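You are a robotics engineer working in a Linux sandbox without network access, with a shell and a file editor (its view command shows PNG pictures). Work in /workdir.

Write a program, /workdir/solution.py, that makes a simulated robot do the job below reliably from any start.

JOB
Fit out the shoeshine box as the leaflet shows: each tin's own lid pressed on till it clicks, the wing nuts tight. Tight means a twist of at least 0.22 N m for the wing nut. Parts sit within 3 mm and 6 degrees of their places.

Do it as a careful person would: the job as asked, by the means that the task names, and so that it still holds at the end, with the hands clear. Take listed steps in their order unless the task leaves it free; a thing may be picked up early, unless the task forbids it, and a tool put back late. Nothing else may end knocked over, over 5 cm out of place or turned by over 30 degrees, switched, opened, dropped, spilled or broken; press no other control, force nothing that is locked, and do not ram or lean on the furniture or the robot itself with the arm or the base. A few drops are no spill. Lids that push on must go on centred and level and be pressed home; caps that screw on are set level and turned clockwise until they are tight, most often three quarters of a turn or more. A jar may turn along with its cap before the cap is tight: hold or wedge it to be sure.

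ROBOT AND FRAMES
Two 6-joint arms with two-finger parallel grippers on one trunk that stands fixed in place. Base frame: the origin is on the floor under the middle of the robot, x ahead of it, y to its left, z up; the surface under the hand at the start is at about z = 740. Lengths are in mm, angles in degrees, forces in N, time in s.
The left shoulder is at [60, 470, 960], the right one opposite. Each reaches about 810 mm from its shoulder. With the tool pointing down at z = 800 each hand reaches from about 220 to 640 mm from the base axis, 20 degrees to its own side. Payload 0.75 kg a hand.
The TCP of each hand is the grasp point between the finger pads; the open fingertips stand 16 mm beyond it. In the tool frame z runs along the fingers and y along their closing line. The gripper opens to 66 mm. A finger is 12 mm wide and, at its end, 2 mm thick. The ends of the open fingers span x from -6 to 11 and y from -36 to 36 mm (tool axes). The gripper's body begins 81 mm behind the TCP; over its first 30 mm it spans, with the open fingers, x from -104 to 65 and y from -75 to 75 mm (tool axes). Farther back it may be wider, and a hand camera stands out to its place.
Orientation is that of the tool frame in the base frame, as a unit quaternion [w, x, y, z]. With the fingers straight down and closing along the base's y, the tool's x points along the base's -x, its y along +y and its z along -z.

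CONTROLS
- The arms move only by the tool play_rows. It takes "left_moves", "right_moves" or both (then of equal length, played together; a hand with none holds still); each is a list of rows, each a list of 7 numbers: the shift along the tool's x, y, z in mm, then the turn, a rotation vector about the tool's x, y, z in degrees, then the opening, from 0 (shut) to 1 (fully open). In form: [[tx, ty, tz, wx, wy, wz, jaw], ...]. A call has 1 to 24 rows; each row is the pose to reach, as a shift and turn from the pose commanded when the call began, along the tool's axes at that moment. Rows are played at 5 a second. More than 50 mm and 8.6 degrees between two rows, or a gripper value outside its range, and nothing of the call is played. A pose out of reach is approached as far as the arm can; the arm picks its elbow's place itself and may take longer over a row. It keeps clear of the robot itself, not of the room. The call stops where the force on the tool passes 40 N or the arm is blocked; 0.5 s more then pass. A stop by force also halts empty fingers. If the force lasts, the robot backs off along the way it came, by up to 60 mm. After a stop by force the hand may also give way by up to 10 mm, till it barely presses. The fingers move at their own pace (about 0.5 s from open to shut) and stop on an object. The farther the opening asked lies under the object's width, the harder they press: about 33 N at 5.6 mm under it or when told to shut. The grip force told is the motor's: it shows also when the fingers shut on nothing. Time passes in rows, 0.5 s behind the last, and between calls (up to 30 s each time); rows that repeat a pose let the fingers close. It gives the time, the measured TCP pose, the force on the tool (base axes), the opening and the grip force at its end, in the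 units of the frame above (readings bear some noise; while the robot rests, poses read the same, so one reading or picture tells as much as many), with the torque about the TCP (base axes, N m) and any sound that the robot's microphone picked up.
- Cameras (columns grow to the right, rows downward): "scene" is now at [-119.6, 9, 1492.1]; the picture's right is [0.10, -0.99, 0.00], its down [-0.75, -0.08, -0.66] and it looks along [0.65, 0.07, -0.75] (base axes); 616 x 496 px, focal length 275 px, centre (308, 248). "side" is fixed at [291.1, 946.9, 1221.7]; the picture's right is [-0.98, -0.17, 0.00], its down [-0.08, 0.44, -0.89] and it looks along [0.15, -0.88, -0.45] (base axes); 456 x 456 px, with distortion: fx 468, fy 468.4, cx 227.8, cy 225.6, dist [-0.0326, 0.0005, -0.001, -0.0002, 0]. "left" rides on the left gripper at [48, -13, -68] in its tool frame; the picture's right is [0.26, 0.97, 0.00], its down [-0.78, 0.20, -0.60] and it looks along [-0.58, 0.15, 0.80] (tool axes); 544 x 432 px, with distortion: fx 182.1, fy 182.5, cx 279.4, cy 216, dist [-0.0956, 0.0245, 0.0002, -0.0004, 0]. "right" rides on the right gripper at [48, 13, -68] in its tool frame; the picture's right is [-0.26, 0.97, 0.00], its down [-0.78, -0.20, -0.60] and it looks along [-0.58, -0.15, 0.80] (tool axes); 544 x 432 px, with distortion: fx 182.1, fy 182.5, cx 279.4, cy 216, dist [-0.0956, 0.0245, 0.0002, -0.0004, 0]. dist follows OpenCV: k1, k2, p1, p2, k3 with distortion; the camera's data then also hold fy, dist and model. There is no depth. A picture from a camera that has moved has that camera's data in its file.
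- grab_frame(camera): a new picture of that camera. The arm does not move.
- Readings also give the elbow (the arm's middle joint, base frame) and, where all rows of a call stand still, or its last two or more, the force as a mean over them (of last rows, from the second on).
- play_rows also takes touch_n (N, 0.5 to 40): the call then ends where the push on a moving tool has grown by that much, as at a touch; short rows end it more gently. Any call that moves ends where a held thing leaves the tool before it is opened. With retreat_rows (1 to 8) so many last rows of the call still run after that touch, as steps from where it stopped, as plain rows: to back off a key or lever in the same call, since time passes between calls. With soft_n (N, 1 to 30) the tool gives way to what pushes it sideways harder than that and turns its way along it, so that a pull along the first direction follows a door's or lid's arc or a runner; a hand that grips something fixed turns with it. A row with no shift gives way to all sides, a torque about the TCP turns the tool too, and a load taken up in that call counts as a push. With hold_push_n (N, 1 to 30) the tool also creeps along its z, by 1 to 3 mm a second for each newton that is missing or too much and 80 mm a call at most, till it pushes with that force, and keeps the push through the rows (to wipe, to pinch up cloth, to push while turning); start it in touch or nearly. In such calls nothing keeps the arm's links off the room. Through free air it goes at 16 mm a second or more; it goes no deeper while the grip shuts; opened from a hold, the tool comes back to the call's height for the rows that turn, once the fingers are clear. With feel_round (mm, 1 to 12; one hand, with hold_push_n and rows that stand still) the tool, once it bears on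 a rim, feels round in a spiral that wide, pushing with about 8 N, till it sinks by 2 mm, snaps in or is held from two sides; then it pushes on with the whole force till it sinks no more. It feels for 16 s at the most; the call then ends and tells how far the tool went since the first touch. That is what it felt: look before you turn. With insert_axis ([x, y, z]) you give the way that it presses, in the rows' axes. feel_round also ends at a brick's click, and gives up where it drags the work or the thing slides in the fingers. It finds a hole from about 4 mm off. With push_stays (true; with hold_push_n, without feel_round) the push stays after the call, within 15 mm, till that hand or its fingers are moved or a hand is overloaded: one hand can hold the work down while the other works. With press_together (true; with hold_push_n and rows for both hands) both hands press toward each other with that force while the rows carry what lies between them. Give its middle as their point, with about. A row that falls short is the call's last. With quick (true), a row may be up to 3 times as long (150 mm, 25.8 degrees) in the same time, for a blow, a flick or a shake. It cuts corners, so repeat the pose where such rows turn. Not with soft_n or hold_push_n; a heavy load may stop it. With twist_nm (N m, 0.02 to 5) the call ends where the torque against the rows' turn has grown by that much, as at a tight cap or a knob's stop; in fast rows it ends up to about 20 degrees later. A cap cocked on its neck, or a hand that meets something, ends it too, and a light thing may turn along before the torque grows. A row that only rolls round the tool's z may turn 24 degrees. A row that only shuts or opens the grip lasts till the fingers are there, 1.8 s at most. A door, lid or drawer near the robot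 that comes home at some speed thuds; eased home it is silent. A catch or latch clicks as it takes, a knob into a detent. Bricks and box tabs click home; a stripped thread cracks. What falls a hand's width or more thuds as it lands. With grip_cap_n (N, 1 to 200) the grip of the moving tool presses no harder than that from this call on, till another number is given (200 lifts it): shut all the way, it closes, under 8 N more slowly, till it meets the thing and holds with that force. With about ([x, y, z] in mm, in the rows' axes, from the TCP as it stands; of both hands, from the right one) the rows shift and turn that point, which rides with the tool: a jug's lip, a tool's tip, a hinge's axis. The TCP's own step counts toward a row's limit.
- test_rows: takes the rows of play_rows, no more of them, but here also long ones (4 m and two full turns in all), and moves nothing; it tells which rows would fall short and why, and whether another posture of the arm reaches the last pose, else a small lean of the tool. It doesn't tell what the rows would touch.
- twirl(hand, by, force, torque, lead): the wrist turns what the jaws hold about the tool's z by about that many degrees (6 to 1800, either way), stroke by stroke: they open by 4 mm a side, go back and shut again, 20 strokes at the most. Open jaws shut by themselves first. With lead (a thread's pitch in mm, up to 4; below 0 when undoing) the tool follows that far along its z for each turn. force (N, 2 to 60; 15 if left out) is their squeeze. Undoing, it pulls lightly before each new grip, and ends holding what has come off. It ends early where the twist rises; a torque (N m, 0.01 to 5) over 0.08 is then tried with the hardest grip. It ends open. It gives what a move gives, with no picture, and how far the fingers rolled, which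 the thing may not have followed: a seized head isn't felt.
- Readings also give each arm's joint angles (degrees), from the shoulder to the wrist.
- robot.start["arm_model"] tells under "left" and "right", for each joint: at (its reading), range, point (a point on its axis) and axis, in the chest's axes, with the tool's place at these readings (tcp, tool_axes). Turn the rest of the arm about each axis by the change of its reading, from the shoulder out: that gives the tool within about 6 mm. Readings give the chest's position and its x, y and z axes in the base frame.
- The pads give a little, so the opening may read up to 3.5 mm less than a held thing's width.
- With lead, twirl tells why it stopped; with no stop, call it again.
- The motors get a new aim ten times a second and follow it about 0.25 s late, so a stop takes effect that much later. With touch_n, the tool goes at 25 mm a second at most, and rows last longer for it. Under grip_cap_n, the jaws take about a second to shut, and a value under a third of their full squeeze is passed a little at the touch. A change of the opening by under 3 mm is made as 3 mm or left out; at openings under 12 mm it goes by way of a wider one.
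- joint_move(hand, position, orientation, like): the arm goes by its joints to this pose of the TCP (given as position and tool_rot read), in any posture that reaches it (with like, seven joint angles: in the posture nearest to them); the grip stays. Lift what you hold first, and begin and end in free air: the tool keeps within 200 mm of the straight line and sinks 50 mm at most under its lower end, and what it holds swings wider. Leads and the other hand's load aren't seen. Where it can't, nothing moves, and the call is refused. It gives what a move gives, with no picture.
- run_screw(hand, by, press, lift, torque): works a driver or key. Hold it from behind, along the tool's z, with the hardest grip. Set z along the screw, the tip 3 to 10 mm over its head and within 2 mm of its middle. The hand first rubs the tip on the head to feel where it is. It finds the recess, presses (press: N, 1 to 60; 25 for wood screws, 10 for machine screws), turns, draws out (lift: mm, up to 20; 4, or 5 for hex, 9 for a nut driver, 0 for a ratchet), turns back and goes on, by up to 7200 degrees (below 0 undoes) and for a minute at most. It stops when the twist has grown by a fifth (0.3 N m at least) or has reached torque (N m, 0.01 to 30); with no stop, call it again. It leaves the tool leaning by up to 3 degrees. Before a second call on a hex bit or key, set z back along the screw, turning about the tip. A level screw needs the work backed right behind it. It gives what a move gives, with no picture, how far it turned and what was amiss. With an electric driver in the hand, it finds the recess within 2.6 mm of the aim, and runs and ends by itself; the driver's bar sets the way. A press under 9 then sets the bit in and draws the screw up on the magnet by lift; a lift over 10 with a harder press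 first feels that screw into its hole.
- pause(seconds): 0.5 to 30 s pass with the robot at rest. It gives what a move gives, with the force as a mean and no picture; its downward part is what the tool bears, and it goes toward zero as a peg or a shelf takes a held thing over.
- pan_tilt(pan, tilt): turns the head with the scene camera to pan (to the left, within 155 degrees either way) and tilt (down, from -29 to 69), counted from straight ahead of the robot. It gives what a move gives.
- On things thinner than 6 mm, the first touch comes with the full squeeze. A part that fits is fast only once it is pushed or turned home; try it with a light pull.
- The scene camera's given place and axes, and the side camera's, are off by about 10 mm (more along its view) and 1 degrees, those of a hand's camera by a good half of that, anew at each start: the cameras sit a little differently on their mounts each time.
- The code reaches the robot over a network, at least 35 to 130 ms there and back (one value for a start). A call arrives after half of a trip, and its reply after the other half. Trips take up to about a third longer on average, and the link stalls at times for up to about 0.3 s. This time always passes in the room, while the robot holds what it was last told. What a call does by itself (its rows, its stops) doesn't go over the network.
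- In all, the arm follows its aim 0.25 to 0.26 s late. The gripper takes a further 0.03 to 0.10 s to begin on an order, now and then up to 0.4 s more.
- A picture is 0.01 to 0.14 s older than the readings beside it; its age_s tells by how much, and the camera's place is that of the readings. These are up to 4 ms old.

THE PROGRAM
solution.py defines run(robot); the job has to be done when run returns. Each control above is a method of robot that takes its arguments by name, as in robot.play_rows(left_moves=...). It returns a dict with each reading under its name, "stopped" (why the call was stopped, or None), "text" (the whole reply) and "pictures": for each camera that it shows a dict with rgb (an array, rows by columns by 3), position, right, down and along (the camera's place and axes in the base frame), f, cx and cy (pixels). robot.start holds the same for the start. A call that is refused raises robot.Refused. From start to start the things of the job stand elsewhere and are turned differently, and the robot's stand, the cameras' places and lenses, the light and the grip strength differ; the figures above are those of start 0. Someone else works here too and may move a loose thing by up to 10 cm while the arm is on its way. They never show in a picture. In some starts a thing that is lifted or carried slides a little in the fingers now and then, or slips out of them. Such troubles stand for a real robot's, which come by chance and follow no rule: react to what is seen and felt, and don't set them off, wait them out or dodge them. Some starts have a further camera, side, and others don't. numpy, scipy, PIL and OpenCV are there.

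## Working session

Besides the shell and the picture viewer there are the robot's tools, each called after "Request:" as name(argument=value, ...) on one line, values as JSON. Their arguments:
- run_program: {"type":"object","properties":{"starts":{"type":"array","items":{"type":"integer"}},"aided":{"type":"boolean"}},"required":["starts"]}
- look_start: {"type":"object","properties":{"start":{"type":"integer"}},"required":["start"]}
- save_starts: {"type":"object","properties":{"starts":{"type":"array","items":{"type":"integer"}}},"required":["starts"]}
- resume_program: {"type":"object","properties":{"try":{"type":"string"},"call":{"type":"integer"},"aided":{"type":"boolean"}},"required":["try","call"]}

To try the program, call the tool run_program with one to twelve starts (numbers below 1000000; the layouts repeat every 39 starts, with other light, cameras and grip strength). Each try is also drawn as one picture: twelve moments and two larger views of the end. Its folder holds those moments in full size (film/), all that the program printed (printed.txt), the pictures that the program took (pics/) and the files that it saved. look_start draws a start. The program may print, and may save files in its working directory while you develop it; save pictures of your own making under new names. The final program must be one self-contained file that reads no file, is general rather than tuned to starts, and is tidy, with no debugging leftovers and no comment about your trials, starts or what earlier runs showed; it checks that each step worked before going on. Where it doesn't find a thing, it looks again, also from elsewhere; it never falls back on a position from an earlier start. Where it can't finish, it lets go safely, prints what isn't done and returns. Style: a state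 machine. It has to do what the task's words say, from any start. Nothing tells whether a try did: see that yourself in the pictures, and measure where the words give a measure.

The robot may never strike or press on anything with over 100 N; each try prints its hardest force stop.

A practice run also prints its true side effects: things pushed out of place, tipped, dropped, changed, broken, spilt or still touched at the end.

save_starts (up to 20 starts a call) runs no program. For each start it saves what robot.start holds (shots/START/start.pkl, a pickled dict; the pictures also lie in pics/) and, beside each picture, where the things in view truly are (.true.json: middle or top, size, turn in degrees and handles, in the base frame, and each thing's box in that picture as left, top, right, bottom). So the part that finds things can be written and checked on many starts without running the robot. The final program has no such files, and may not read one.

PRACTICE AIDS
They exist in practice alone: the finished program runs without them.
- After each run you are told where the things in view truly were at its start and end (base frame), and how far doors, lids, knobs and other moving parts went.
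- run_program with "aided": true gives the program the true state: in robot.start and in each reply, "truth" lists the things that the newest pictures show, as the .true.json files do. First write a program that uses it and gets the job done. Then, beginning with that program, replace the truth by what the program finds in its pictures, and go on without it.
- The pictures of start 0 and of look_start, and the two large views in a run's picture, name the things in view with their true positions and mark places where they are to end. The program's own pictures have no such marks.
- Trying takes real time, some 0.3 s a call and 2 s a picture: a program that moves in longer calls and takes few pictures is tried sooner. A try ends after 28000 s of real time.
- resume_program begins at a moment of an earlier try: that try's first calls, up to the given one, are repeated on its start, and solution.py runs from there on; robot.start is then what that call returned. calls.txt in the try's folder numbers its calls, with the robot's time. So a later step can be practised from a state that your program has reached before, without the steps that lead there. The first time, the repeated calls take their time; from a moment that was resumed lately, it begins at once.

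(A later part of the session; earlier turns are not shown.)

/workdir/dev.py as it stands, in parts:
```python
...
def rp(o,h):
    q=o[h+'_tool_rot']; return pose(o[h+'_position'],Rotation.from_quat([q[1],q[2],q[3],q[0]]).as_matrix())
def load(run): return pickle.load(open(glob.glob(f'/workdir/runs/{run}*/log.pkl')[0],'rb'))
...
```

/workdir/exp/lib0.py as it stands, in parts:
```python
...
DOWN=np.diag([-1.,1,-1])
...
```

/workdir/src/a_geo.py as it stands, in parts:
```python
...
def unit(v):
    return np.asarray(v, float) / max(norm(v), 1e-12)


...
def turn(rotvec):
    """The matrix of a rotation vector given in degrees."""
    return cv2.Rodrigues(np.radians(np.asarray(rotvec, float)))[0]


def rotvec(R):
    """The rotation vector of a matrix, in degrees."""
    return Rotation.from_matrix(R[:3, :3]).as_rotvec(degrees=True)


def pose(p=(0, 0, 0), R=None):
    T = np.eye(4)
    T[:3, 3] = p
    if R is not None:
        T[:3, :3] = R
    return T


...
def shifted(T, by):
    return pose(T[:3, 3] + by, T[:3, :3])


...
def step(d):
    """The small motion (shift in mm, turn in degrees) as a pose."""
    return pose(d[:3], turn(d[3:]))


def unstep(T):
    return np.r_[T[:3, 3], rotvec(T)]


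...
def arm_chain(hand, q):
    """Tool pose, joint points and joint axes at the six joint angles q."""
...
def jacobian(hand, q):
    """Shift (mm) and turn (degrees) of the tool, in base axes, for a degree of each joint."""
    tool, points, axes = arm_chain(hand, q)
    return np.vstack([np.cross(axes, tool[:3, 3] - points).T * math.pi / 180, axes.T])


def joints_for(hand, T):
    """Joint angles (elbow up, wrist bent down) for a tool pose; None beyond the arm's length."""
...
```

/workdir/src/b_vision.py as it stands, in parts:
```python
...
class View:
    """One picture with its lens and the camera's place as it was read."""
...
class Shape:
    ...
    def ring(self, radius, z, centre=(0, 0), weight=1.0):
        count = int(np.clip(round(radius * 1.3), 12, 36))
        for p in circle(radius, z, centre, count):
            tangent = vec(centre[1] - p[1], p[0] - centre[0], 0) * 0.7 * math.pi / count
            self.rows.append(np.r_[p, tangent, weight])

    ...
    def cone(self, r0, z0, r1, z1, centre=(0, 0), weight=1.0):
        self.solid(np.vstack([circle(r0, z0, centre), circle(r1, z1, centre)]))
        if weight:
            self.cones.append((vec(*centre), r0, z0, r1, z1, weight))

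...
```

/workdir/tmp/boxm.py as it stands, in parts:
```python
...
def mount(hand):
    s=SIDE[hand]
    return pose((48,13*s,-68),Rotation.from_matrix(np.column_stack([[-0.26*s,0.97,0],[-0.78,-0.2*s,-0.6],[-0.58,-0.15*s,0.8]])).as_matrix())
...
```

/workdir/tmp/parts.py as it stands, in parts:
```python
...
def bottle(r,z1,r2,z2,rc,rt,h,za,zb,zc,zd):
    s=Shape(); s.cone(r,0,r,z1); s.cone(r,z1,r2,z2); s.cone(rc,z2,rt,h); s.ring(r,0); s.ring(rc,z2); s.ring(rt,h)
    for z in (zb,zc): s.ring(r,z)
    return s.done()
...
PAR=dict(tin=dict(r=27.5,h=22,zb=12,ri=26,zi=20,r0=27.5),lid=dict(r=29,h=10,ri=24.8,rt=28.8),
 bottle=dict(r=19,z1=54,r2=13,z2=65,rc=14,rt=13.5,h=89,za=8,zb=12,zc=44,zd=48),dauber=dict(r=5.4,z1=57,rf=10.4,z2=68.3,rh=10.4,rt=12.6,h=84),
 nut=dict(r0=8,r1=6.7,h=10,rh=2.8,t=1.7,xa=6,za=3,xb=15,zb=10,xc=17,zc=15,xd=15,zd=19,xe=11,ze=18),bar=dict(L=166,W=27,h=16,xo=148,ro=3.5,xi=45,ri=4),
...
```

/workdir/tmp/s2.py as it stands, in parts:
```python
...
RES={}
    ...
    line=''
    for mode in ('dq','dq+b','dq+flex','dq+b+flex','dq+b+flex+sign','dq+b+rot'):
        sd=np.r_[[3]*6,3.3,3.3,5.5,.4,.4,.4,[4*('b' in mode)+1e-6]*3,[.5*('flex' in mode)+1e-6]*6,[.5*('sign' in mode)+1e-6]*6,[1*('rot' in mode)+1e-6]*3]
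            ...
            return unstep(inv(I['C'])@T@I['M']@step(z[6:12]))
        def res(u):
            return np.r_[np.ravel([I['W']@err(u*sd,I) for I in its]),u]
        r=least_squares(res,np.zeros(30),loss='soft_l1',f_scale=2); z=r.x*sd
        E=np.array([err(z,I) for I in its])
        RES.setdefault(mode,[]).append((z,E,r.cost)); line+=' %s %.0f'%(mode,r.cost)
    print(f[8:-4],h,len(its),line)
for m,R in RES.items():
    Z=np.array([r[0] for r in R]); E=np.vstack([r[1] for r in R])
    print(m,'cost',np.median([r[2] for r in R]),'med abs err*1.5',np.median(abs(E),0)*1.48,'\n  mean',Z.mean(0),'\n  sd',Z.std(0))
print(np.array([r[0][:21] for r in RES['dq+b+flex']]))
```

View /workdir/tmp/a.png

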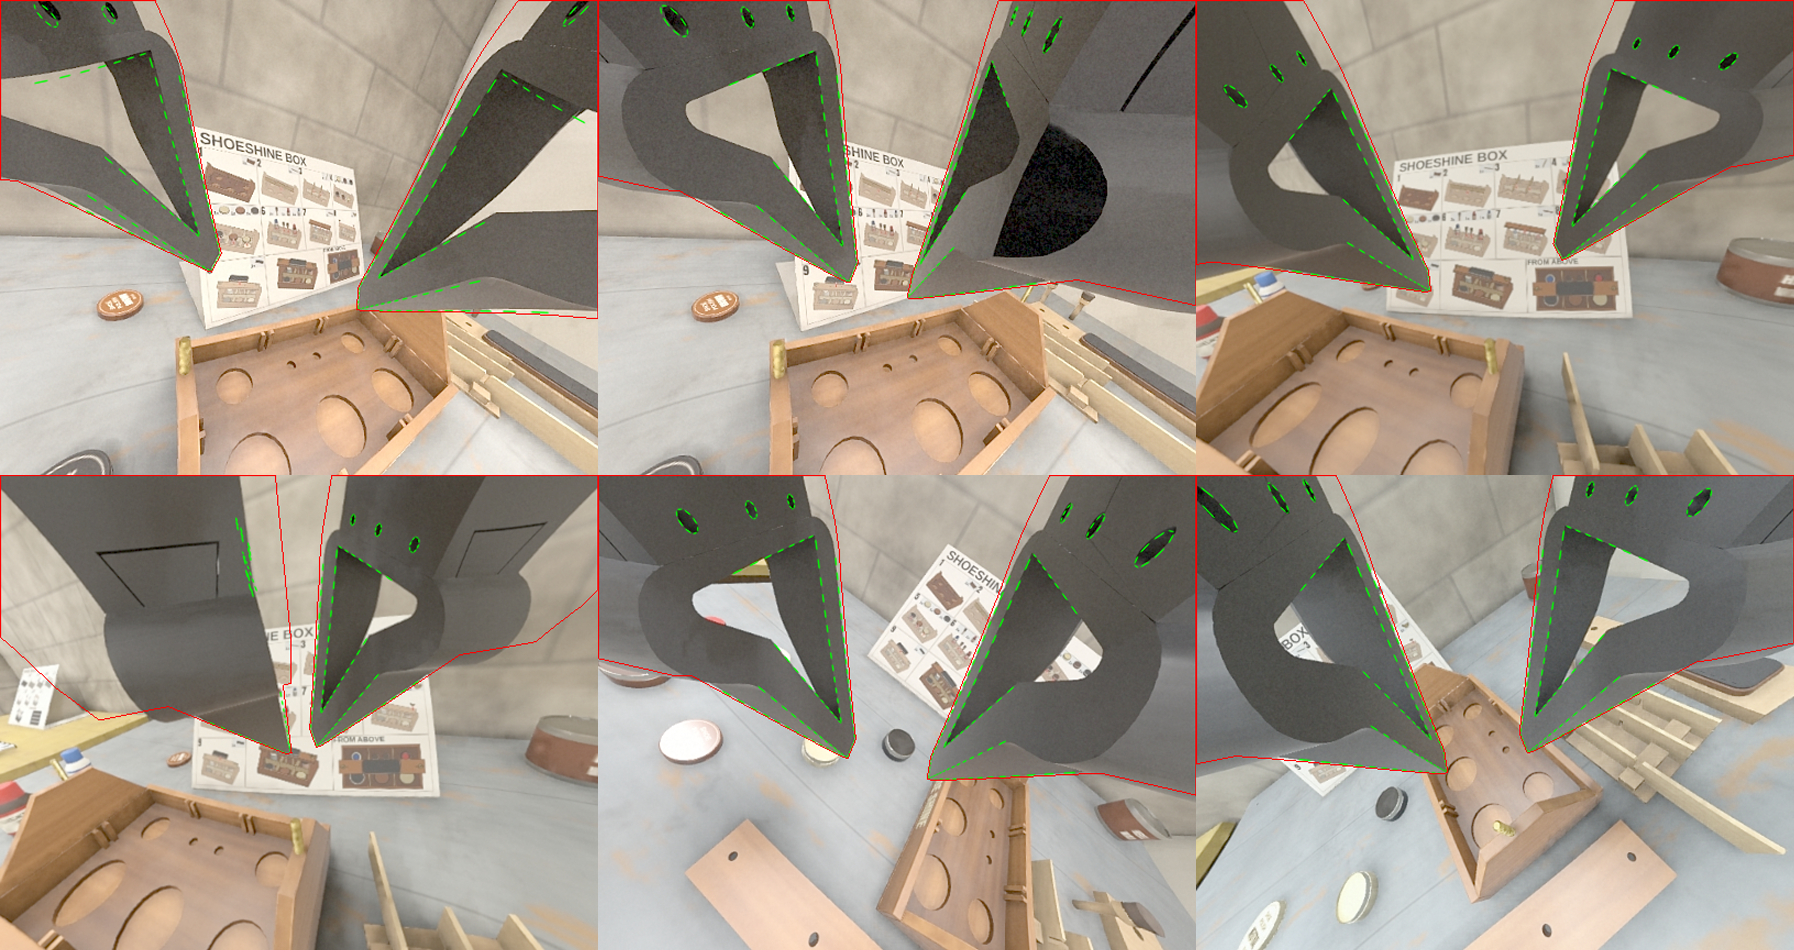

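```bash
cd /workdir && python3 - <<'E'
s=open('tmp/parts.py').read()
s=s.replace("s.cone(r,0,r,z1); s.cone(r,z1,r2,z2); s.cone(rc,z2,rt,h); s.ring(r,0); s.ring(rc,z2); s.ring(rt,h)","s.cone(r,0,r,z1); s.cone(r,z1,r2,z2); s.cone(rc,z2,rt,h); s.ring(za,0,weight=.5); s.ring(rc,z2); s.ring(rt,h,weight=.5); s.ring(r,z1,weight=.5)")
s=s.replace("za=8,zb=12","za=18.5,zb=12")
open('tmp/parts.py','w').write(s)
import pickle
E
./py -c "
import pickle
p=pickle.load(open('tmp/par.pkl','rb')); p['bottle'].update(r=19,za=18.5,h=88,rt=13,zb=12,zc=45,z1=54); p['rack'].update(L=75); p.pop('pad'); p.pop('longd'); pickle.dump(p,open('tmp/par.pkl','wb'))"
(./py tmp/s1.py 008_start4{0,1,2,3,4,5} & ./py tmp/s1.py 008_start4{6,7,8,9} 008_start5{0,2}; wait) > /dev/null
python3 - <<'E'
s=open('/workdir/tmp/s2.py').read()
a=s.index("    for mode in"); b=s.index("        def res(u)")
s=s[:a]+'''    for mode in ('b+rot','b+rot+flex','b+rot+len','b+rot+len+flex','b+rot+len+flex+gain','b+rot+len+flex+sign'):
        o=lambda w,v,n:[v*(w in mode.split('+'))+1e-6]*n
        sd=np.r_[[3]*6,3.3,3.3,5.5,.4,.4,.4,o('b',4,3),o('flex',.5,6),o('sign',.3,6),o('rot',.5,3),o('len',1.5,3),o('gain',.005,6)]
        def err(z,I):
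            q=I['q']+z[:6]+z[15:21]*I['tau']+z[21:27]*np.tanh(I['tau']/.03)+z[33:39]*(I['q']-[40,15,80,0,90,40]); T,P,A=arm_chain(h,q)
            T=shifted(T,z[12:15]+z[30]*unit(P[2]-P[1])+z[31]*unit(P[3]-P[2])); T=pose(SHOULDER[h],turn(z[27:30]))@pose(-SHOULDER[h])@T
            return unstep(inv(I['C'])@T@I['M']@step(z[6:12]))
'''+s[b:].replace("np.zeros(30)","np.zeros(39)").replace("print(np.array([r[0][:21] for r in RES['dq+b+flex']]))","print(np.array([np.r_[r[0][12:15],r[0][27:32]] for r in RES['b+rot+len+flex']]).reshape(-1,16))").replace("    print(f[8:-4],h,len(its),line)\n","")
open('/workdir/tmp/s2.py','w').write(s)
E
./py tmp/s2.py
```

```text
b+rot cost 26.63753083335407 med abs err*1.5 [0.53 0.57 0.37 0.1  0.1  0.08] 
  mean [-0.07  0.04 -0.01  0.29 -0.17  0.49  0.08  0.9  -0.39  0.14 -0.01 -0.02 -0.85 -0.42 -0.63 -0.   -0.    0.   -0.    0.   -0.    0.    0.    0.   -0.    0.   -0.    0.03 -0.13 -0.   -0.
  0.   -0.    0.   -0.   -0.   -0.   -0.   -0.  ] 
  sd [0.62 0.34 0.54 1.81 1.54 2.57 3.07 3.35 5.33 0.34 0.2  0.17 5.43 1.93 1.7  0.   0.   0.   0.   0.   0.   0.   0.   0.   0.   0.   0.   0.25 0.44 0.02 0.   0.   0.   0.   0.   0.   0.
 0.   0.  ]
b+rot+flex cost 25.0895267210283 med abs err*1.5 [0.52 0.53 0.35 0.1  0.1  0.08] 
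  mean [-0.06  0.01 -0.17  0.3  -0.21  0.5   0.1   0.56  0.03  0.14 -0.02 -0.02 -0.75 -0.43 -0.12 -0.   -0.    0.05 -0.16  0.12 -0.04  0.    0.    0.   -0.    0.   -0.    0.03 -0.14 -0.    0.
  0.    0.    0.   -0.   -0.   -0.    0.   -0.  ] 
  sd [0.63 0.5  0.62 1.8  1.54 2.57 3.06 3.14 5.53 0.34 0.2  0.17 5.58 2.11 1.38 0.   0.04 0.12 0.18 0.33 0.04 0.   0.   0.   0.   0.   0.   0.26 0.48 0.02 0.   0.   0.   0.   0.   0.   0.
 0.   0.  ]
b+rot+len cost 25.995866242108775 med abs err*1.5 [0.49 0.55 0.33 0.1  0.1  0.08] 
  mean [-0.06  0.05 -0.08  0.28 -0.13  0.5   0.07  0.85 -0.39  0.14 -0.01 -0.02 -0.71 -0.37 -0.62 -0.    0.    0.   -0.    0.   -0.   -0.   -0.   -0.   -0.    0.   -0.    0.02 -0.11 -0.   -0.21
 -0.3  -0.    0.   -0.    0.   -0.   -0.   -0.  ] 
  sd [0.61 0.36 0.46 1.81 1.52 2.57 3.07 3.3  5.33 0.34 0.2  0.17 5.54 2.21 1.52 0.   0.   0.   0.   0.   0.   0.   0.   0.   0.   0.   0.   0.24 0.42 0.02 0.63 1.2  0.   0.   0.   0.   0.
 0.   0.  ]
b+rot+len+flex cost 24.516543268267192 med abs err*1.5 [0.51 0.45 0.36 0.11 0.1  0.08] 
  mean [-0.06  0.11 -0.2   0.29 -0.17  0.5   0.11  0.52  0.01  0.13 -0.02 -0.02 -0.67 -0.47 -0.15  0.   -0.01  0.03 -0.16  0.14 -0.04 -0.   -0.    0.   -0.    0.   -0.    0.03 -0.13 -0.   -0.17
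 -0.43  0.    0.   -0.   -0.   -0.    0.   -0.  ] 
  sd [0.63 0.48 0.61 1.8  1.54 2.57 3.06 3.09 5.57 0.34 0.2  0.17 5.66 2.32 1.27 0.   0.03 0.13 0.19 0.32 0.04 0.   0.   0.   0.   0.   0.   0.24 0.46 0.02 0.71 0.83 0.   0.   0.   0.   0.
 0.   0.  ]
b+rot+len+flex+gain cost 23.32402876739242 med abs err*1.5 [0.54 0.48 0.35 0.11 0.08 0.08] 
  mean [-0.06  0.14 -0.16  0.29 -0.18  0.49  0.11  0.5   0.04  0.14 -0.02 -0.02 -0.71 -0.52 -0.13 -0.   -0.01  0.02 -0.1   0.17 -0.01 -0.   -0.   -0.   -0.    0.   -0.    0.03 -0.13 -0.   -0.13
 -0.39 -0.   -0.   -0.   -0.   -0.    0.   -0.  ] 
  sd [0.62 0.47 0.78 1.79 1.54 2.57 3.06 3.03 5.63 0.34 0.2  0.17 5.62 2.12 1.13 0.   0.04 0.14 0.12 0.25 0.03 0.   0.   0.   0.   0.   0.   0.24 0.46 0.02 0.75 0.7  0.   0.   0.   0.   0.
 0.   0.  ]
b+rot+len+flex+sign cost 23.353182861263868 med abs err*1.5 [0.51 0.49 0.33 0.1  0.08 0.08] 
  mean [-0.06  0.05 -0.25  0.32 -0.17  0.5   0.11  0.44 -0.07  0.17 -0.01 -0.02 -0.64 -0.45 -0.12  0.   -0.    0.04 -0.02  0.06 -0.   -0.    0.   -0.   -0.08  0.02 -0.01  0.02 -0.1  -0.   -0.32
 -0.38  0.   -0.    0.   -0.   -0.    0.   -0.  ] 
  sd [0.63 0.47 0.6  1.79 1.54 2.57 3.06 3.09 5.56 0.36 0.2  0.17 5.69 2.27 1.24 0.   0.04 0.13 0.04 0.29 0.01 0.   0.   0.01 0.14 0.07 0.07 0.25 0.46 0.02 0.77 0.81 0.   0.   0.   0.   0.
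 0.   0.  ]
[[ -2.05  -0.56  -0.21  -0.37  -0.05   0.    -1.38  -0.46   2.84  -3.01   0.63   0.1    0.28  -0.03   0.21  -0.55]
 [  4.28  -0.95   1.11   0.08   0.2    0.01  -0.85  -0.64  -4.67  -0.44  -0.62   0.1    0.02  -0.02   0.36  -1.41]
 [  6.11  -3.27   0.97   0.15  -0.16   0.    -0.4   -1.68  -0.06   0.28  -2.34   0.03   0.05  -0.     0.16  -1.29]
 [ -5.35  -1.43  -1.63   0.29  -0.13  -0.01   0.07  -0.26  10.71   4.68   0.84  -0.04  -1.91   0.03  -1.65  -1.78]
 [  2.29   0.25   1.22   0.12   0.18   0.     0.13  -0.45  -7.74   0.12  -1.46   0.     0.08  -0.    -0.12  -1.2 ]
 [ -0.97  -1.06   2.14   0.1   -0.37  -0.01   0.49   0.27   5.08  -2.42  -1.49   0.21   0.28  -0.02   0.23   0.22]
 [  5.27   2.34   0.62   0.31  -0.06   0.01  -0.51  -1.06   4.27  -6.14   1.07  -0.82  -0.33   0.04   1.96   1.34]
 [ -0.58  -3.13   0.85   0.14  -0.61  -0.01  -0.76  -1.58  -2.    -0.66  -1.59   0.1   -0.04  -0.03  -1.14  -0.72]
 [ -1.02  -0.23  -0.64  -0.33   0.24  -0.    -0.51  -1.03  -7.35   1.39  -0.86   0.33  -0.85   0.02   0.24  -0.16]
 [ -9.83   4.85   0.78   0.05   0.4    0.03  -0.51   0.1   -6.9    0.46  -0.12   0.03  -0.18  -0.    -0.08   0.01]
 [  3.9   -0.05   1.32   0.26   0.04  -0.02  -0.14   0.54  -6.14  -0.76  -2.63   0.05  -0.07  -0.     0.19   0.99]
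 [-11.2    0.13  -0.24  -0.1    0.     0.    -0.17   0.63   5.08  -1.62  -1.41  -0.04  -0.04  -0.01   0.23  -0.22]]
```

```bash
cd /workdir
cat > tmp/b3.py <<'E'
from dev import *
import s2
E
cat > tmp/b3.py <<'E'
from dev import *
def loads(h,q):
    T,P,A=arm_chain(h,q)
    ms=[(0.8,(P[1]+P[2])/2,1),(0.3,P[2]+(P[3]-P[2])*.35,2),(0.5,P[2]+(P[3]-P[2])*.8,3),(0.4,P[3]+T[:3,2]*40,4),(0.6,P[3]+T[:3,2]*100-T[:3,0]*10,5)]
    return np.array([sum(np.cross(p-P[j],-EZ*9.81*m)@A[j] for m,p,k in ms if k>=j)/1000 for j in range(6)])
for f in sorted(glob.glob('runs/008*')):
    L=load(f[5:])
    for h in SIDE:
        C=rp(L[0][2],h); X=[];Y=[];G=[]
        for n,k,o in L:
            if n=='play_rows' and h+'_moves' in k:
                rows=k[h+'_moves']; prev=joints_for(h,C@step(np.array(rows[max(0,len(rows)-3)][:6]))) if len(rows)>2 else joints_for(h,C); C=C@step(np.array(rows[-1][:6])); qc=joints_for(h,C); q=joints_for(h,rp(o,h))
                X.append(qc-prev); Y.append(qc-q); G.append(loads(h,q))
        X=np.array(X);Y=np.array(Y);G=np.array(G); s=''
        for j in range(6):
            m=abs(X[:,j])>1.5; A=np.column_stack([np.sign(X[m,j]),np.ones(m.sum())]); c=np.linalg.lstsq(A,Y[m,j],rcond=None)[0]
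            s+=' | %5.2f %5.2f (%.2f)'%(c[0],c[1],(A@c-Y[m,j]).std())
        print(f[-2:],h[0],s)
        if f.endswith('41'): print(np.hstack([X,Y,G[:,1:5]]))
print(L[1][2]['text'])
E
./py tmp/b3.py
```

```text
40 l  | -0.68  0.88 (0.22) |  0.66 -0.01 (0.27) |  0.69 -0.51 (0.30) |  0.66 -0.45 (0.27) |  0.18 -0.06 (0.25) |  0.10  0.43 (0.58)
40 r  |  0.20 -0.19 (0.08) |  0.63 -0.12 (0.18) |  0.49 -0.19 (0.23) |  0.51  0.24 (0.38) |  0.37 -0.13 (0.40) |  0.37 -0.21 (0.14)
41 l  | -0.51  0.71 (0.18) |  0.47  0.14 (0.25) |  0.40 -0.49 (0.32) |  0.66 -0.23 (0.28) |  0.28  0.04 (0.25) |  0.18  0.24 (0.55)
[[-20.77  -1.73  -1.39   0.11   3.03 -20.71   1.24  -0.03  -1.22  -1.01   0.6    0.8    2.27   4.46  -0.03   0.05]
 [  8.75   7.98   5.52   0.   -13.5    8.75   0.57   0.99  -0.3   -1.05  -0.05   0.7    3.25   4.24  -0.01   0.07]
 [  0.36  12.66 -16.88  -0.22   2.57   0.41   0.37   0.51  -0.76  -1.06  -0.17   0.48   7.71   4.37   0.     0.12]
 [ 11.54  -1.74   1.08   0.6    1.99   5.62   0.18  -0.64   0.12  -0.23   0.37   0.29   5.97   4.24   0.02   0.05]
 [  2.05   4.83  -7.64   0.31  -4.68 -10.6   -0.01   0.52  -0.52   0.02  -0.31  -0.32   7.16   4.56   0.01   0.25]
 [ -0.01   1.18   0.43  -1.31  -4.03  15.83  -0.07   0.62   0.09  -0.28  -0.14  -0.     7.54   4.54   0.05   0.35]
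 [ -0.55   0.35  -0.63  -1.6    0.69 -14.76  -0.02   0.52  -0.52  -0.54   0.14  -0.32   8.03   4.51  -0.05   0.22]
 [  3.15   1.51   0.4   -6.52  -7.7   21.36   0.08   0.42   0.28  -0.84  -0.44   0.9    8.51   4.65   0.     0.53]
 [ -0.53   0.38  -0.67   5.73   5.33  11.67  -0.15   0.44  -0.17   0.22   0.08   0.26   8.5    4.29   0.06  -0.07]
 [ -1.04  -0.28   3.97   6.7   -9.61 -19.6   -0.17  -0.87   0.13   0.64  -0.26  -0.84   7.68   4.21   0.02   0.41]
 [-17.42   1.33  -5.89  -3.03   7.66 -13.23   1.21   0.66  -1.4   -1.31   0.73   0.97   2.2    4.47  -0.03   0.06]]
41 r  | -0.28  0.48 (0.20) |  0.63 -0.12 (0.12) |  0.65 -0.32 (0.23) |  0.50 -0.32 (0.21) |  0.31 -0.06 (0.16) |  0.24  0.25 (0.31)
[[-21.86   0.38  -0.18   0.14  -0.28 -21.8    0.98   0.4   -0.42  -0.95  -0.     0.65   2.22   4.46  -0.03   0.06]
 [  8.75   7.98   5.52   0.   -13.5    8.75   0.48   0.69   0.08  -1.07  -0.35   0.73   3.28   4.24  -0.01   0.06]
 [  0.36  12.66 -16.88  -0.22   2.57   0.41   0.22   0.33  -0.98  -1.06   0.11   0.33   7.72   4.36   0.     0.12]
 [ 11.54  -1.74   1.08   0.6    1.99   5.62   0.24  -0.75   0.44  -0.46   0.04   0.56   5.99   4.24   0.01   0.05]
 [  2.05   4.83  -7.64   0.31  -4.68 -10.6    0.15   0.45  -0.69  -0.28  -0.34  -0.2    7.16   4.55   0.01   0.24]
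 [ -0.01   1.18   0.43  -1.31  -4.03  15.83  -0.04   0.42   0.09  -0.83  -0.2    0.45   7.55   4.53   0.04   0.35]
 [ -0.55   0.35  -0.63  -1.6    0.69 -14.76  -0.15   0.21  -0.5   -0.58   0.08  -0.01   8.05   4.5   -0.06   0.21]
 [  3.15   1.51   0.4   -6.52  -7.7   21.36  -0.07   0.58   0.09  -0.69  -0.34   0.41   8.5    4.65   0.     0.53]
 [ -0.53   0.38  -0.67   5.73   5.33  11.67  -0.15   0.41  -0.48   0.13   0.28   0.27   8.49   4.28   0.06  -0.07]
 [ -1.04  -0.28   3.97   6.7   -9.61 -19.6   -0.21  -1.07   0.57   0.24  -0.59  -0.6    7.71   4.22   0.01   0.41]
 [-17.42   1.33  -5.89  -3.03   7.66 -13.23   0.54   0.25  -1.25  -1.19   0.56   0.2    2.24   4.46  -0.03   0.05]]
42 l  | -0.06  0.33 (0.16) |  0.49 -0.11 (0.24) |  0.48 -0.42 (0.30) |  0.65 -0.14 (0.38) |  0.16 -0.01 (0.40) |  0.31  0.11 (0.47)
42 r  | -0.83  1.03 (0.25) |  0.57 -0.13 (0.17) |  0.59 -0.33 (0.16) |  0.75 -0.47 (0.37) |  0.33 -0.05 (0.11) |  0.20  0.48 (0.87)
43 l  | -0.26  0.43 (0.15) |  0.41 -0.07 (0.26) |  0.56 -0.25 (0.49) |  0.64 -0.07 (0.30) |  0.32  0.01 (0.32) |  0.10  0.18 (0.38)
43 r  | -0.18  0.44 (0.24) |  0.30  0.09 (0.25) |  0.51 -0.26 (0.07) |  0.58  0.01 (0.30) |  0.28 -0.03 (0.22) |  0.16  0.18 (0.37)
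44 l  | -0.27  0.36 (0.16) |  0.54 -0.10 (0.10) |  0.55 -0.21 (0.21) |  0.71 -0.05 (0.31) |  0.35 -0.07 (0.17) |  0.22  0.11 (0.44)
44 r  | -0.24  0.36 (0.17) |  0.49  0.05 (0.23) |  0.72 -0.25 (0.24) |  0.84  0.26 (0.39) |  0.47 -0.17 (0.20) |  0.29  0.10 (0.48)
45 l  | -0.49  0.78 (0.08) |  0.68  0.16 (0.26) |  0.79 -0.25 (0.15) |  0.76 -0.12 (0.44) |  0.28 -0.17 (0.36) |  0.16  0.40 (0.57)
45 r  | -0.12  0.18 (0.39) |  0.48  0.23 (0.13) |  0.58 -0.27 (0.15) |  0.94  0.68 (0.58) |  0.37 -0.04 (0.25) |  0.38 -0.05 (0.62)
46 l  | -0.37  0.58 (0.19) |  0.24  0.04 (0.26) |  0.41 -0.06 (0.32) |  0.70 -0.06 (0.37) |  0.23 -0.12 (0.21) |  0.24  0.14 (0.53)
46 r  | -0.49  0.73 (0.19) |  0.45  0.00 (0.20) |  0.77 -0.28 (0.20) |  0.65 -0.54 (0.22) |  0.41 -0.04 (0.20) |  0.16  0.54 (0.46)
47 l  | -0.25  0.24 (0.36) |  0.48  0.19 (0.35) |  0.67 -0.39 (0.32) |  0.83  0.20 (0.36) |  0.39 -0.00 (0.22) |  0.27 -0.10 (0.52)
47 r  | -0.31  0.63 (0.23) |  0.51 -0.06 (0.20) |  0.62 -0.23 (0.11) |  0.76 -0.18 (0.28) |  0.23 -0.01 (0.22) |  0.28  0.34 (0.53)
48 l  | -0.28  0.43 (0.37) |  0.42 -0.32 (0.40) |  0.32  0.17 (0.41) |  0.57  0.27 (0.51) |  0.30 -0.35 (0.21) |  0.17  0.09 (0.62)
48 r  | -0.31  0.52 (0.16) |  0.16  0.08 (0.23) |  0.48 -0.35 (0.33) |  0.67 -0.35 (0.30) |  0.27 -0.05 (0.35) |  0.22  0.35 (0.46)
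49 l  | -0.10  0.27 (0.24) |  0.54 -0.15 (0.14) |  0.36 -0.35 (0.45) |  0.70 -0.07 (0.40) |  0.31  0.00 (0.33) |  0.31  0.11 (0.43)
49 r  | -0.57  0.88 (0.22) |  0.59  0.09 (0.11) |  0.53 -0.46 (0.27) |  0.68 -0.24 (0.32) |  0.32 -0.10 (0.24) |  0.18  0.50 (0.58)
50 l  | -0.20  0.46 (0.22) |  0.46  0.01 (0.31) |  0.48 -0.39 (0.24) |  0.83  0.39 (0.43) |  0.30 -0.01 (0.22) |  0.31  0.12 (0.59)
50 r  | -0.62  0.59 (0.14) |  0.56  0.18 (0.17) |  0.56 -0.48 (0.11) |  0.67 -0.01 (0.33) |  0.29 -0.01 (0.15) |  0.04  0.10 (0.55)
52 l  | -0.12  0.64 (0.42) |  0.52 -0.02 (0.15) |  0.35 -0.36 (0.24) |  0.64 -0.04 (0.28) |  0.21 -0.14 (0.27) |  0.37  0.28 (0.45)
52 r  | -0.47  0.79 (0.44) |  0.51 -0.09 (0.20) |  0.56 -0.30 (0.39) |  0.70 -0.28 (0.32) |  0.37 -0.07 (0.28) |  0.21  0.42 (0.63)
clock: 2.4
left_position: [250.2, 520.0, 1078.2]
left_tool_rot: [-0.003, -0.002, 1.0, -0.005]
left_wrist_force: [3.5, 1.8, 2.6]
left_wrist_torque: [0.05, 0.23, 0.01]
left_gripper_width: 66.0
left_grip_force: 0.1
left_joint angles: [-15.2, -30.4, 0.0, 114.8, 0.5, 96.0, -15.0]
left_elbow: [-37.1, 443.9, 1248.9]
right_position: [329.2, -125.3, 1045.4]
right_tool_rot: [-0.005, -0.003, 1.0, -0.005]
right_wrist_force: [-0.1, -0.3, 0.2]
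right_wrist_torque: [-0.02, -0.08, -0.02]
right_gripper_width: 66.0
right_grip_force: 0.0
right_joint angles: [52.0, 16.2, 0.0, 71.2, 0.2, 93.5, 51.6]
right_elbow: [147.0, -359.2, 1232.0]
left joints allow a turn about the tool's z of: [160.0, -190.0]
chest position: [-0.1, -0.0, 960.1]
chest axes: [[1.0, 0.0, 0.0], [0.0, 1.0, 0.0], [0.0, 0.0, 1.0]]
head pan, tilt: [-0.4, 58.1]
```

```bash
cd /workdir && cat > tmp/b4.py <<'E'
from dev import *
from scipy.optimize import least_squares
exec(open('tmp/b3.py').read().split('for f in')[0])
def torques(h,o):
    q=joints_for(h,rp(o,h)); J=jacobian(h,q)
    return J[:3].T@o[h+'_wrist_force']*180/math.pi/1000+J[3:].T@o[h+'_wrist_torque']
if __name__=='__main__':
 for f in sorted(glob.glob('runs/00[678]*')):
    L=load(f[5:])
    for h in SIDE:
        D=[]; M=np.eye(4); C0=rp(L[0][2],h)
        for n,k,o in L:
            if n=='play_rows' and h+'_moves' in k:
                if o['stopped']: break
                M=M@step(np.array(k[h+'_moves'][-1][:6])); q=joints_for(h,rp(o,h)); D.append((M,q,torques(h,o),loads(h,q)))
        def res(z,fin=False):
            R=[]
            for M,q,t,g in D:
                qc=joints_for(h,C0@step(z[:6])@M)
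                R.append(qc-q+t*z[6:12]-g*z[12:18] if qc is not None else np.zeros(6))
            return np.array(R) if fin else np.r_[np.ravel(R)/.05,z[:3]/5,z[3:6]/1,z[12:18]/.2]
        r=least_squares(res,np.zeros(18),loss='soft_l1'); z=r.x
        print(f[5:],h[0],'x',z[:6],'1/kp',z[6:12],'g',z[13:17],'res',np.median(abs(res(z,1)),0)*1.5,'ori',rotvec(DOWN.T@(C0@step(z[:6]))[:3,:3]))
    if '41' in f: print(np.array([d[2] for d in D]))
E
./py tmp/b4.py
```

```text
006_start0 l x [-1.58 -0.99 -4.6   0.77 -0.18  0.02] 1/kp [ 0.19  0.17  0.2   0.23 -0.13  1.36] g [-0.02 -0.17  0.72 -1.05] res [0.18 0.68 0.22 0.05 0.24 0.2 ] ori [-0.03  0.17  0.14]
006_start0 r x [-0.17  0.08 -6.55 -0.73 -0.64 -0.14] 1/kp [-0.18  0.41  0.24  0.33 -0.02  3.44] g [-0.1  -0.17 -0.   -0.11] res [0.07 0.72 0.31 0.13 0.31 0.22] ori [-0.16 -0.18 -0.37]
007_start0 l x [ 0.13 -0.01 -6.7   0.77 -0.34 -0.15] 1/kp [-0.15 -0.17  0.18  1.4   0.2   1.91] g [-0.03 -0.14  0.03  0.71] res [0.03 0.17 0.14 0.2  0.15 0.24] ori [-0.03  0.01 -0.03]
007_start0 r x [ 0.33 -0.88 -7.69 -0.88 -0.79  0.08] 1/kp [0.76 0.01 0.19 0.27 0.11 6.75] g [-0.11 -0.09 -1.27  0.16] res [0.21 0.19 0.18 0.15 0.13 0.42] ori [-0.31 -0.33 -0.15]
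008_start40 l x [ -0.21   0.58 -10.18   1.12  -0.78  -0.16] 1/kp [ 0.31  0.21  0.28  1.16 -0.17  0.1 ] g [-0.06 -0.14  0.02 -0.24] res [0.1  0.21 0.19 0.11 0.19 0.31] ori [ 0.32 -0.44  0.18]
008_start40 r x [-1.23  1.72 -1.86 -0.2  -0.26  0.03] 1/kp [ 0.61  0.05  0.21  0.71 -0.06  2.97] g [ 0.05 -0.11  0.09 -0.5 ] res [0.12 0.4  0.35 0.42 0.43 0.46] ori [ 0.38  0.32 -0.2 ]
008_start41 l x [-1.17 -1.45 -8.66  1.08 -0.87 -0.07] 1/kp [-0.33  0.07  0.17  0.7   0.05  4.71] g [-0.02 -0.13  0.01 -1.06] res [0.08 0.35 0.07 0.17 0.12 0.3 ] ori [ 0.39 -0.41  0.27]
008_start41 r x [ 0.53 -0.23 -5.45 -0.85 -0.28  0.06] 1/kp [-0.35  0.07  0.23  1.98 -0.05  0.35] g [-0.01 -0.06  0.12 -0.69] res [0.1  0.2  0.13 0.15 0.15 0.42] ori [-0.05  0.06 -0.16]
[[ 0.   -0.2  -0.42 -0.03  0.3   0.01]
 [-0.04 -0.54 -1.22  0.03 -0.17  0.  ]
 [ 0.08  0.7   2.71  0.11  1.54  0.04]
 [-0.01  0.09 -2.32 -0.06 -1.77 -0.03]
 [-0.11  0.76  2.61 -0.06  1.68  0.  ]
 [-0.26 -1.43 -1.06 -0.01 -0.13  0.05]
 [-0.58  0.57  2.62 -0.13  1.64  0.05]
 [ 0.03 -1.51 -1.28  0.07 -0.34  0.06]
 [ 0.03  0.51  2.02 -0.05  1.25 -0.03]
 [-0.33  0.73 -2.15 -0.08 -1.28 -0.02]
 [ 0.06  0.41  1.89  0.12  0.45  0.04]]
008_start42 l x [-0.33 -2.26 -6.44  0.82 -0.67 -0.06] 1/kp [  0.37   0.21   0.1   -0.23   0.09 -14.59] g [-0.04 -0.12  0.09 -0.17] res [0.15 0.21 0.36 0.18 0.29 0.47] ori [ 0.13 -0.1   0.17]
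008_start42 r x [ 1.35 -0.62 -8.33 -1.11 -0.67  0.05] 1/kp [-0.03  0.05  0.21  1.   -0.08 -8.47] g [-0.07 -0.03  0.01 -1.47] res [0.1  0.08 0.15 0.24 0.12 0.38] ori [-0.31 -0.21 -0.41]
008_start43 l x [-1.1  -2.94 -8.74  1.08 -0.97  0.22] 1/kp [ 0.57  0.04  0.2   1.02 -0.09 -2.6 ] g [-0.02 -0.19  0.07 -0.67] res [0.29 0.23 0.27 0.32 0.35 0.18] ori [ 0.51 -0.4   0.45]
008_start43 r x [-1.75  1.43 -7.22 -0.74 -0.83 -0.01] 1/kp [0.19 0.05 0.17 0.58 0.   5.32] g [-0.02 -0.17  0.09 -0.25] res [0.16 0.14 0.21 0.24 0.16 0.21] ori [-0.17 -0.14 -0.24]
008_start44 l x [-0.6  -1.3  -4.82  0.79 -0.66 -0.13] 1/kp [  0.32   0.07   0.15   0.18   0.07 -12.73] g [-0.01 -0.08  0.09 -1.44] res [0.12 0.08 0.13 0.13 0.05 0.14] ori [ 0.11 -0.2   0.1 ]
008_start44 r x [-1.37  1.79 -7.93 -0.77 -1.13 -0.01] 1/kp [-0.26 -0.02  0.25  1.3  -0.06 -9.96] g [-0.03 -0.11 -0.03 -1.46] res [0.23 0.2  0.09 0.18 0.09 0.44] ori [-0.2  -0.44 -0.24]
008_start45 l x [ -0.68  -0.07 -10.98   0.95  -0.8   -0.02] 1/kp [ 0.46  0.02  0.35  0.34 -0.3  -7.99] g [-0.04 -0.18 -0.02  0.69] res [0.2  0.47 0.27 0.26 0.17 0.46] ori [ 0.15 -0.11  0.32]
008_start45 r x [-1.25  0.59 -6.03 -0.33 -1.02 -0.12] 1/kp [ 0.1   0.12  0.24 -0.82 -0.17 -5.79] g [-0.03 -0.07  0.08 -1.  ] res [0.13 0.57 0.17 0.44 0.21 0.78] ori [ 0.01 -0.22 -0.12]
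008_start46 l x [-0.65  0.37 -5.41  0.67 -0.76 -0.2 ] 1/kp [0.49 0.16 0.11 1.74 0.05 1.47] g [-0.05 -0.06  0.08 -1.03] res [0.18 0.29 0.08 0.11 0.17 0.29] ori [ 0.1  -0.19  0.03]
008_start46 r x [-0.28  0.31 -7.87 -1.15 -0.71 -0.08] 1/kp [ 0.31  0.01  0.25 -0.17 -0.06 -2.31] g [-0.01 -0.12  0.06 -1.31] res [0.29 0.28 0.19 0.12 0.22 0.28] ori [-0.46 -0.25 -0.42]
008_start47 l x [-0.43 -0.87 -5.64  0.72 -0.82 -0.13] 1/kp [0.22 0.08 0.22 2.22 0.05 3.41] g [-0.03 -0.08 -0.09 -1.05] res [0.13 0.28 0.24 0.19 0.15 0.42] ori [ 0.26 -0.02  0.1 ]
008_start47 r x [-0.11 -0.24 -6.83 -0.8  -0.59 -0.11] 1/kp [ 0.01  0.04  0.26 -0.23 -0.03  4.92] g [-0.03 -0.1   0.11 -0.32] res [0.24 0.34 0.09 0.3  0.18 0.25] ori [-0.11 -0.02 -0.34]
008_start48 l x [ 1.35  0.61 -6.81  0.51 -0.88  0.15] 1/kp [ 0.46  0.06  0.22 -0.28 -0.1   3.84] g [-0.1  -0.05  0.13 -0.69] res [0.15 0.44 0.28 0.06 0.07 0.55] ori [-0.06 -0.3   0.27]
008_start48 r x [-0.88  0.89 -5.28 -0.99 -0.35  0.16] 1/kp [-0.01  0.07  0.14  2.3  -0.   -6.51] g [-0.01 -0.08  0.09 -1.51] res [0.11 0.22 0.31 0.13 0.1  0.27] ori [-0.18  0.11 -0.18]
008_start49 l x [-1.54 -1.47 -5.36  0.77 -0.7  -0.04] 1/kp [ 0.81  0.06  0.16  0.88 -0.15  8.91] g [-0.   -0.15 -0.   -0.49] res [0.17 0.33 0.19 0.14 0.24 0.32] ori [ 0.08 -0.25  0.07]
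008_start49 r x [-0.17  0.02 -7.29 -0.88 -0.59 -0.13] 1/kp [ 0.14 -0.03  0.13  3.03  0.07 -7.09] g [-0.02 -0.12 -0.03 -0.75] res [0.25 0.35 0.19 0.2  0.22 0.16] ori [-0.19 -0.13 -0.36]
008_start50 l x [ 0.79 -0.44 -6.29  0.6  -1.03 -0.08] 1/kp [ -0.04   0.11   0.19   1.19   0.1  -11.89] g [-0.05 -0.1   0.05 -0.83] res [0.28 0.19 0.24 0.34 0.15 0.52] ori [ 0.14 -0.23 -0.08]
008_start50 r x [ 0.78  0.71 -6.63 -0.85 -0.63  0.08] 1/kp [-0.02  0.09  0.19  0.97  0.   -3.75] g [-0.03 -0.06  0.12 -1.  ] res [0.08 0.46 0.19 0.11 0.27 0.13] ori [-0.17 -0.17 -0.15]
008_start52 l x [-0.52  0.58 -5.67  0.77 -0.4   0.  ] 1/kp [-0.17  0.14  0.18  1.28 -0.08  1.72] g [-0.01 -0.11 -0.02 -0.39] res [0.48 0.36 0.21 0.29 0.08 0.63] ori [0.09 0.06 0.23]
008_start52 r x [ 1.3  -1.4  -6.3  -0.89 -0.63  0.14] 1/kp [-0.02  0.09  0.19 -0.46  0.07  1.64] g [-0.08  0.07  0.12 -1.6 ] res [0.14 0.18 0.24 0.2  0.18 0.57] ori [-0.21 -0.17 -0.2 ]
```

```bash
cd /workdir && cat > tmp/b5.py <<'E'
from dev import *
from boxm import mount
L=load('008_start41')
print({k:v for k,v in L[6][2]['pictures']['left'].items() if k!='rgb'}, L[6][2]['text'], L[6][2]['taken'])
print(L[5][2]['left_position'],L[5][2]['left_tool_rot'],L[5][2]['left_joint angles'])
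for run in ('008_start41','008_start42','006'):
  L=load(run)
  for h in SIDE:
    D=np.array([unstep(inv(mount(h))@inv(rp(L[i-1][2],h))@View(o['pictures'][h]).read) for i,(n,k,o) in enumerate(L) if n=='grab_frame' and k['camera']==h])
    print(h,D.mean(0),D.std(0))
print(L[0][2]['arm_model']['left'])
E
./py tmp/b5.py; cat runs/007_start0/calls.txt | tail -12 | cut -c1-200
```

```text
{'position': array([ 250.3,  437.1, 1030. ]), 'right': array([-0.26,  0.97, -0.02]), 'down': array([0.77, 0.22, 0.6 ]), 'along': array([ 0.58,  0.14, -0.8 ]), 'f': 182.1, 'cx': 279.4, 'cy': 216.0, 'fy': 182.5, 'dist': array([-0.1 ,  0.02,  0.  , -0.  ,  0.  ]), 'model': 'radial', 'age_s': 0.026} taken 
[298.2, 449.1, 962.7] [0.005, -0.002, 1.0, -0.009] [4.1, -20.0, 0.0, 129.4, 1.0, 70.0, 3.9]
left [-0.06  0.76  0.6   0.14  0.04 -0.11] [0.45 0.45 0.34 0.04 0.05 0.06]
right [-0.24  0.55  0.47  0.14 -0.06  0.13] [0.22 0.3  0.27 0.05 0.05 0.07]
left [ 0.05  0.52  0.13  0.2  -0.04 -0.04] [0.4  0.27 0.24 0.06 0.08 0.07]
right [-0.07  0.28  0.43  0.14 -0.12  0.18] [0.19 0.21 0.24 0.08 0.06 0.06]
left [ 0.63  0.52 -0.3   0.06  0.04 -0.13] [0.28 0.3  0.28 0.07 0.07 0.07]
right [-0.08  0.62  0.5   0.08 -0.09  0.1 ] [0.34 0.25 0.28 0.06 0.05 0.07]
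{'at': [60.45, 15.49, 0.01, 70.42, -0.02, 95.03, 60.26], 'range': [[-175.0, 175.0], [-104.0, 70.0], [0.0, 0.0], [2.0, 178.0], [-175.0, 175.0], [-105.0, 126.0], [-175.0, 175.0]], 'point': [[60.0, 470.0, -48.0], [60.0, 470.0, 0.0], [60.0, 470.0, 0.0], [127.8, 350.4, 273.2], [226.2, 176.8, 287.5], [275.4, 90.1, 294.6], [274.6, 91.6, 189.9]], 'axis': [[0.0, 0.0, -1.0], [0.8699, 0.4932, 0.0], [0.0, 0.0, 0.0], [0.8699, 0.4932, 0.0], [-0.4919, 0.8677, -0.0714], [0.8699, 0.4932, 0.0003], [0.0078, -0.0143, 0.9999]], 'slides': [False, False, False, False, False, False, False], 'tcp': [273.9, 92.9, 94.9], 'tool_axes': [[-1.0, 0.0025, 0.007], [0.0026, 0.9999, 0.0143], [-0.007, 0.0143, -0.9999]]}
75 83.8 s play_rows
76 84.8 s play_rows
77 85.7 s play_rows
78 85.8 s grab_frame
79 86.8 s play_rows
80 87.7 s play_rows
81 88.7 s play_rows
82 89.7 s play_rows
83 89.7 s grab_frame
84 90.7 s play_rows
85 92.3 s play_rows
86 93.5 s play_rows
```

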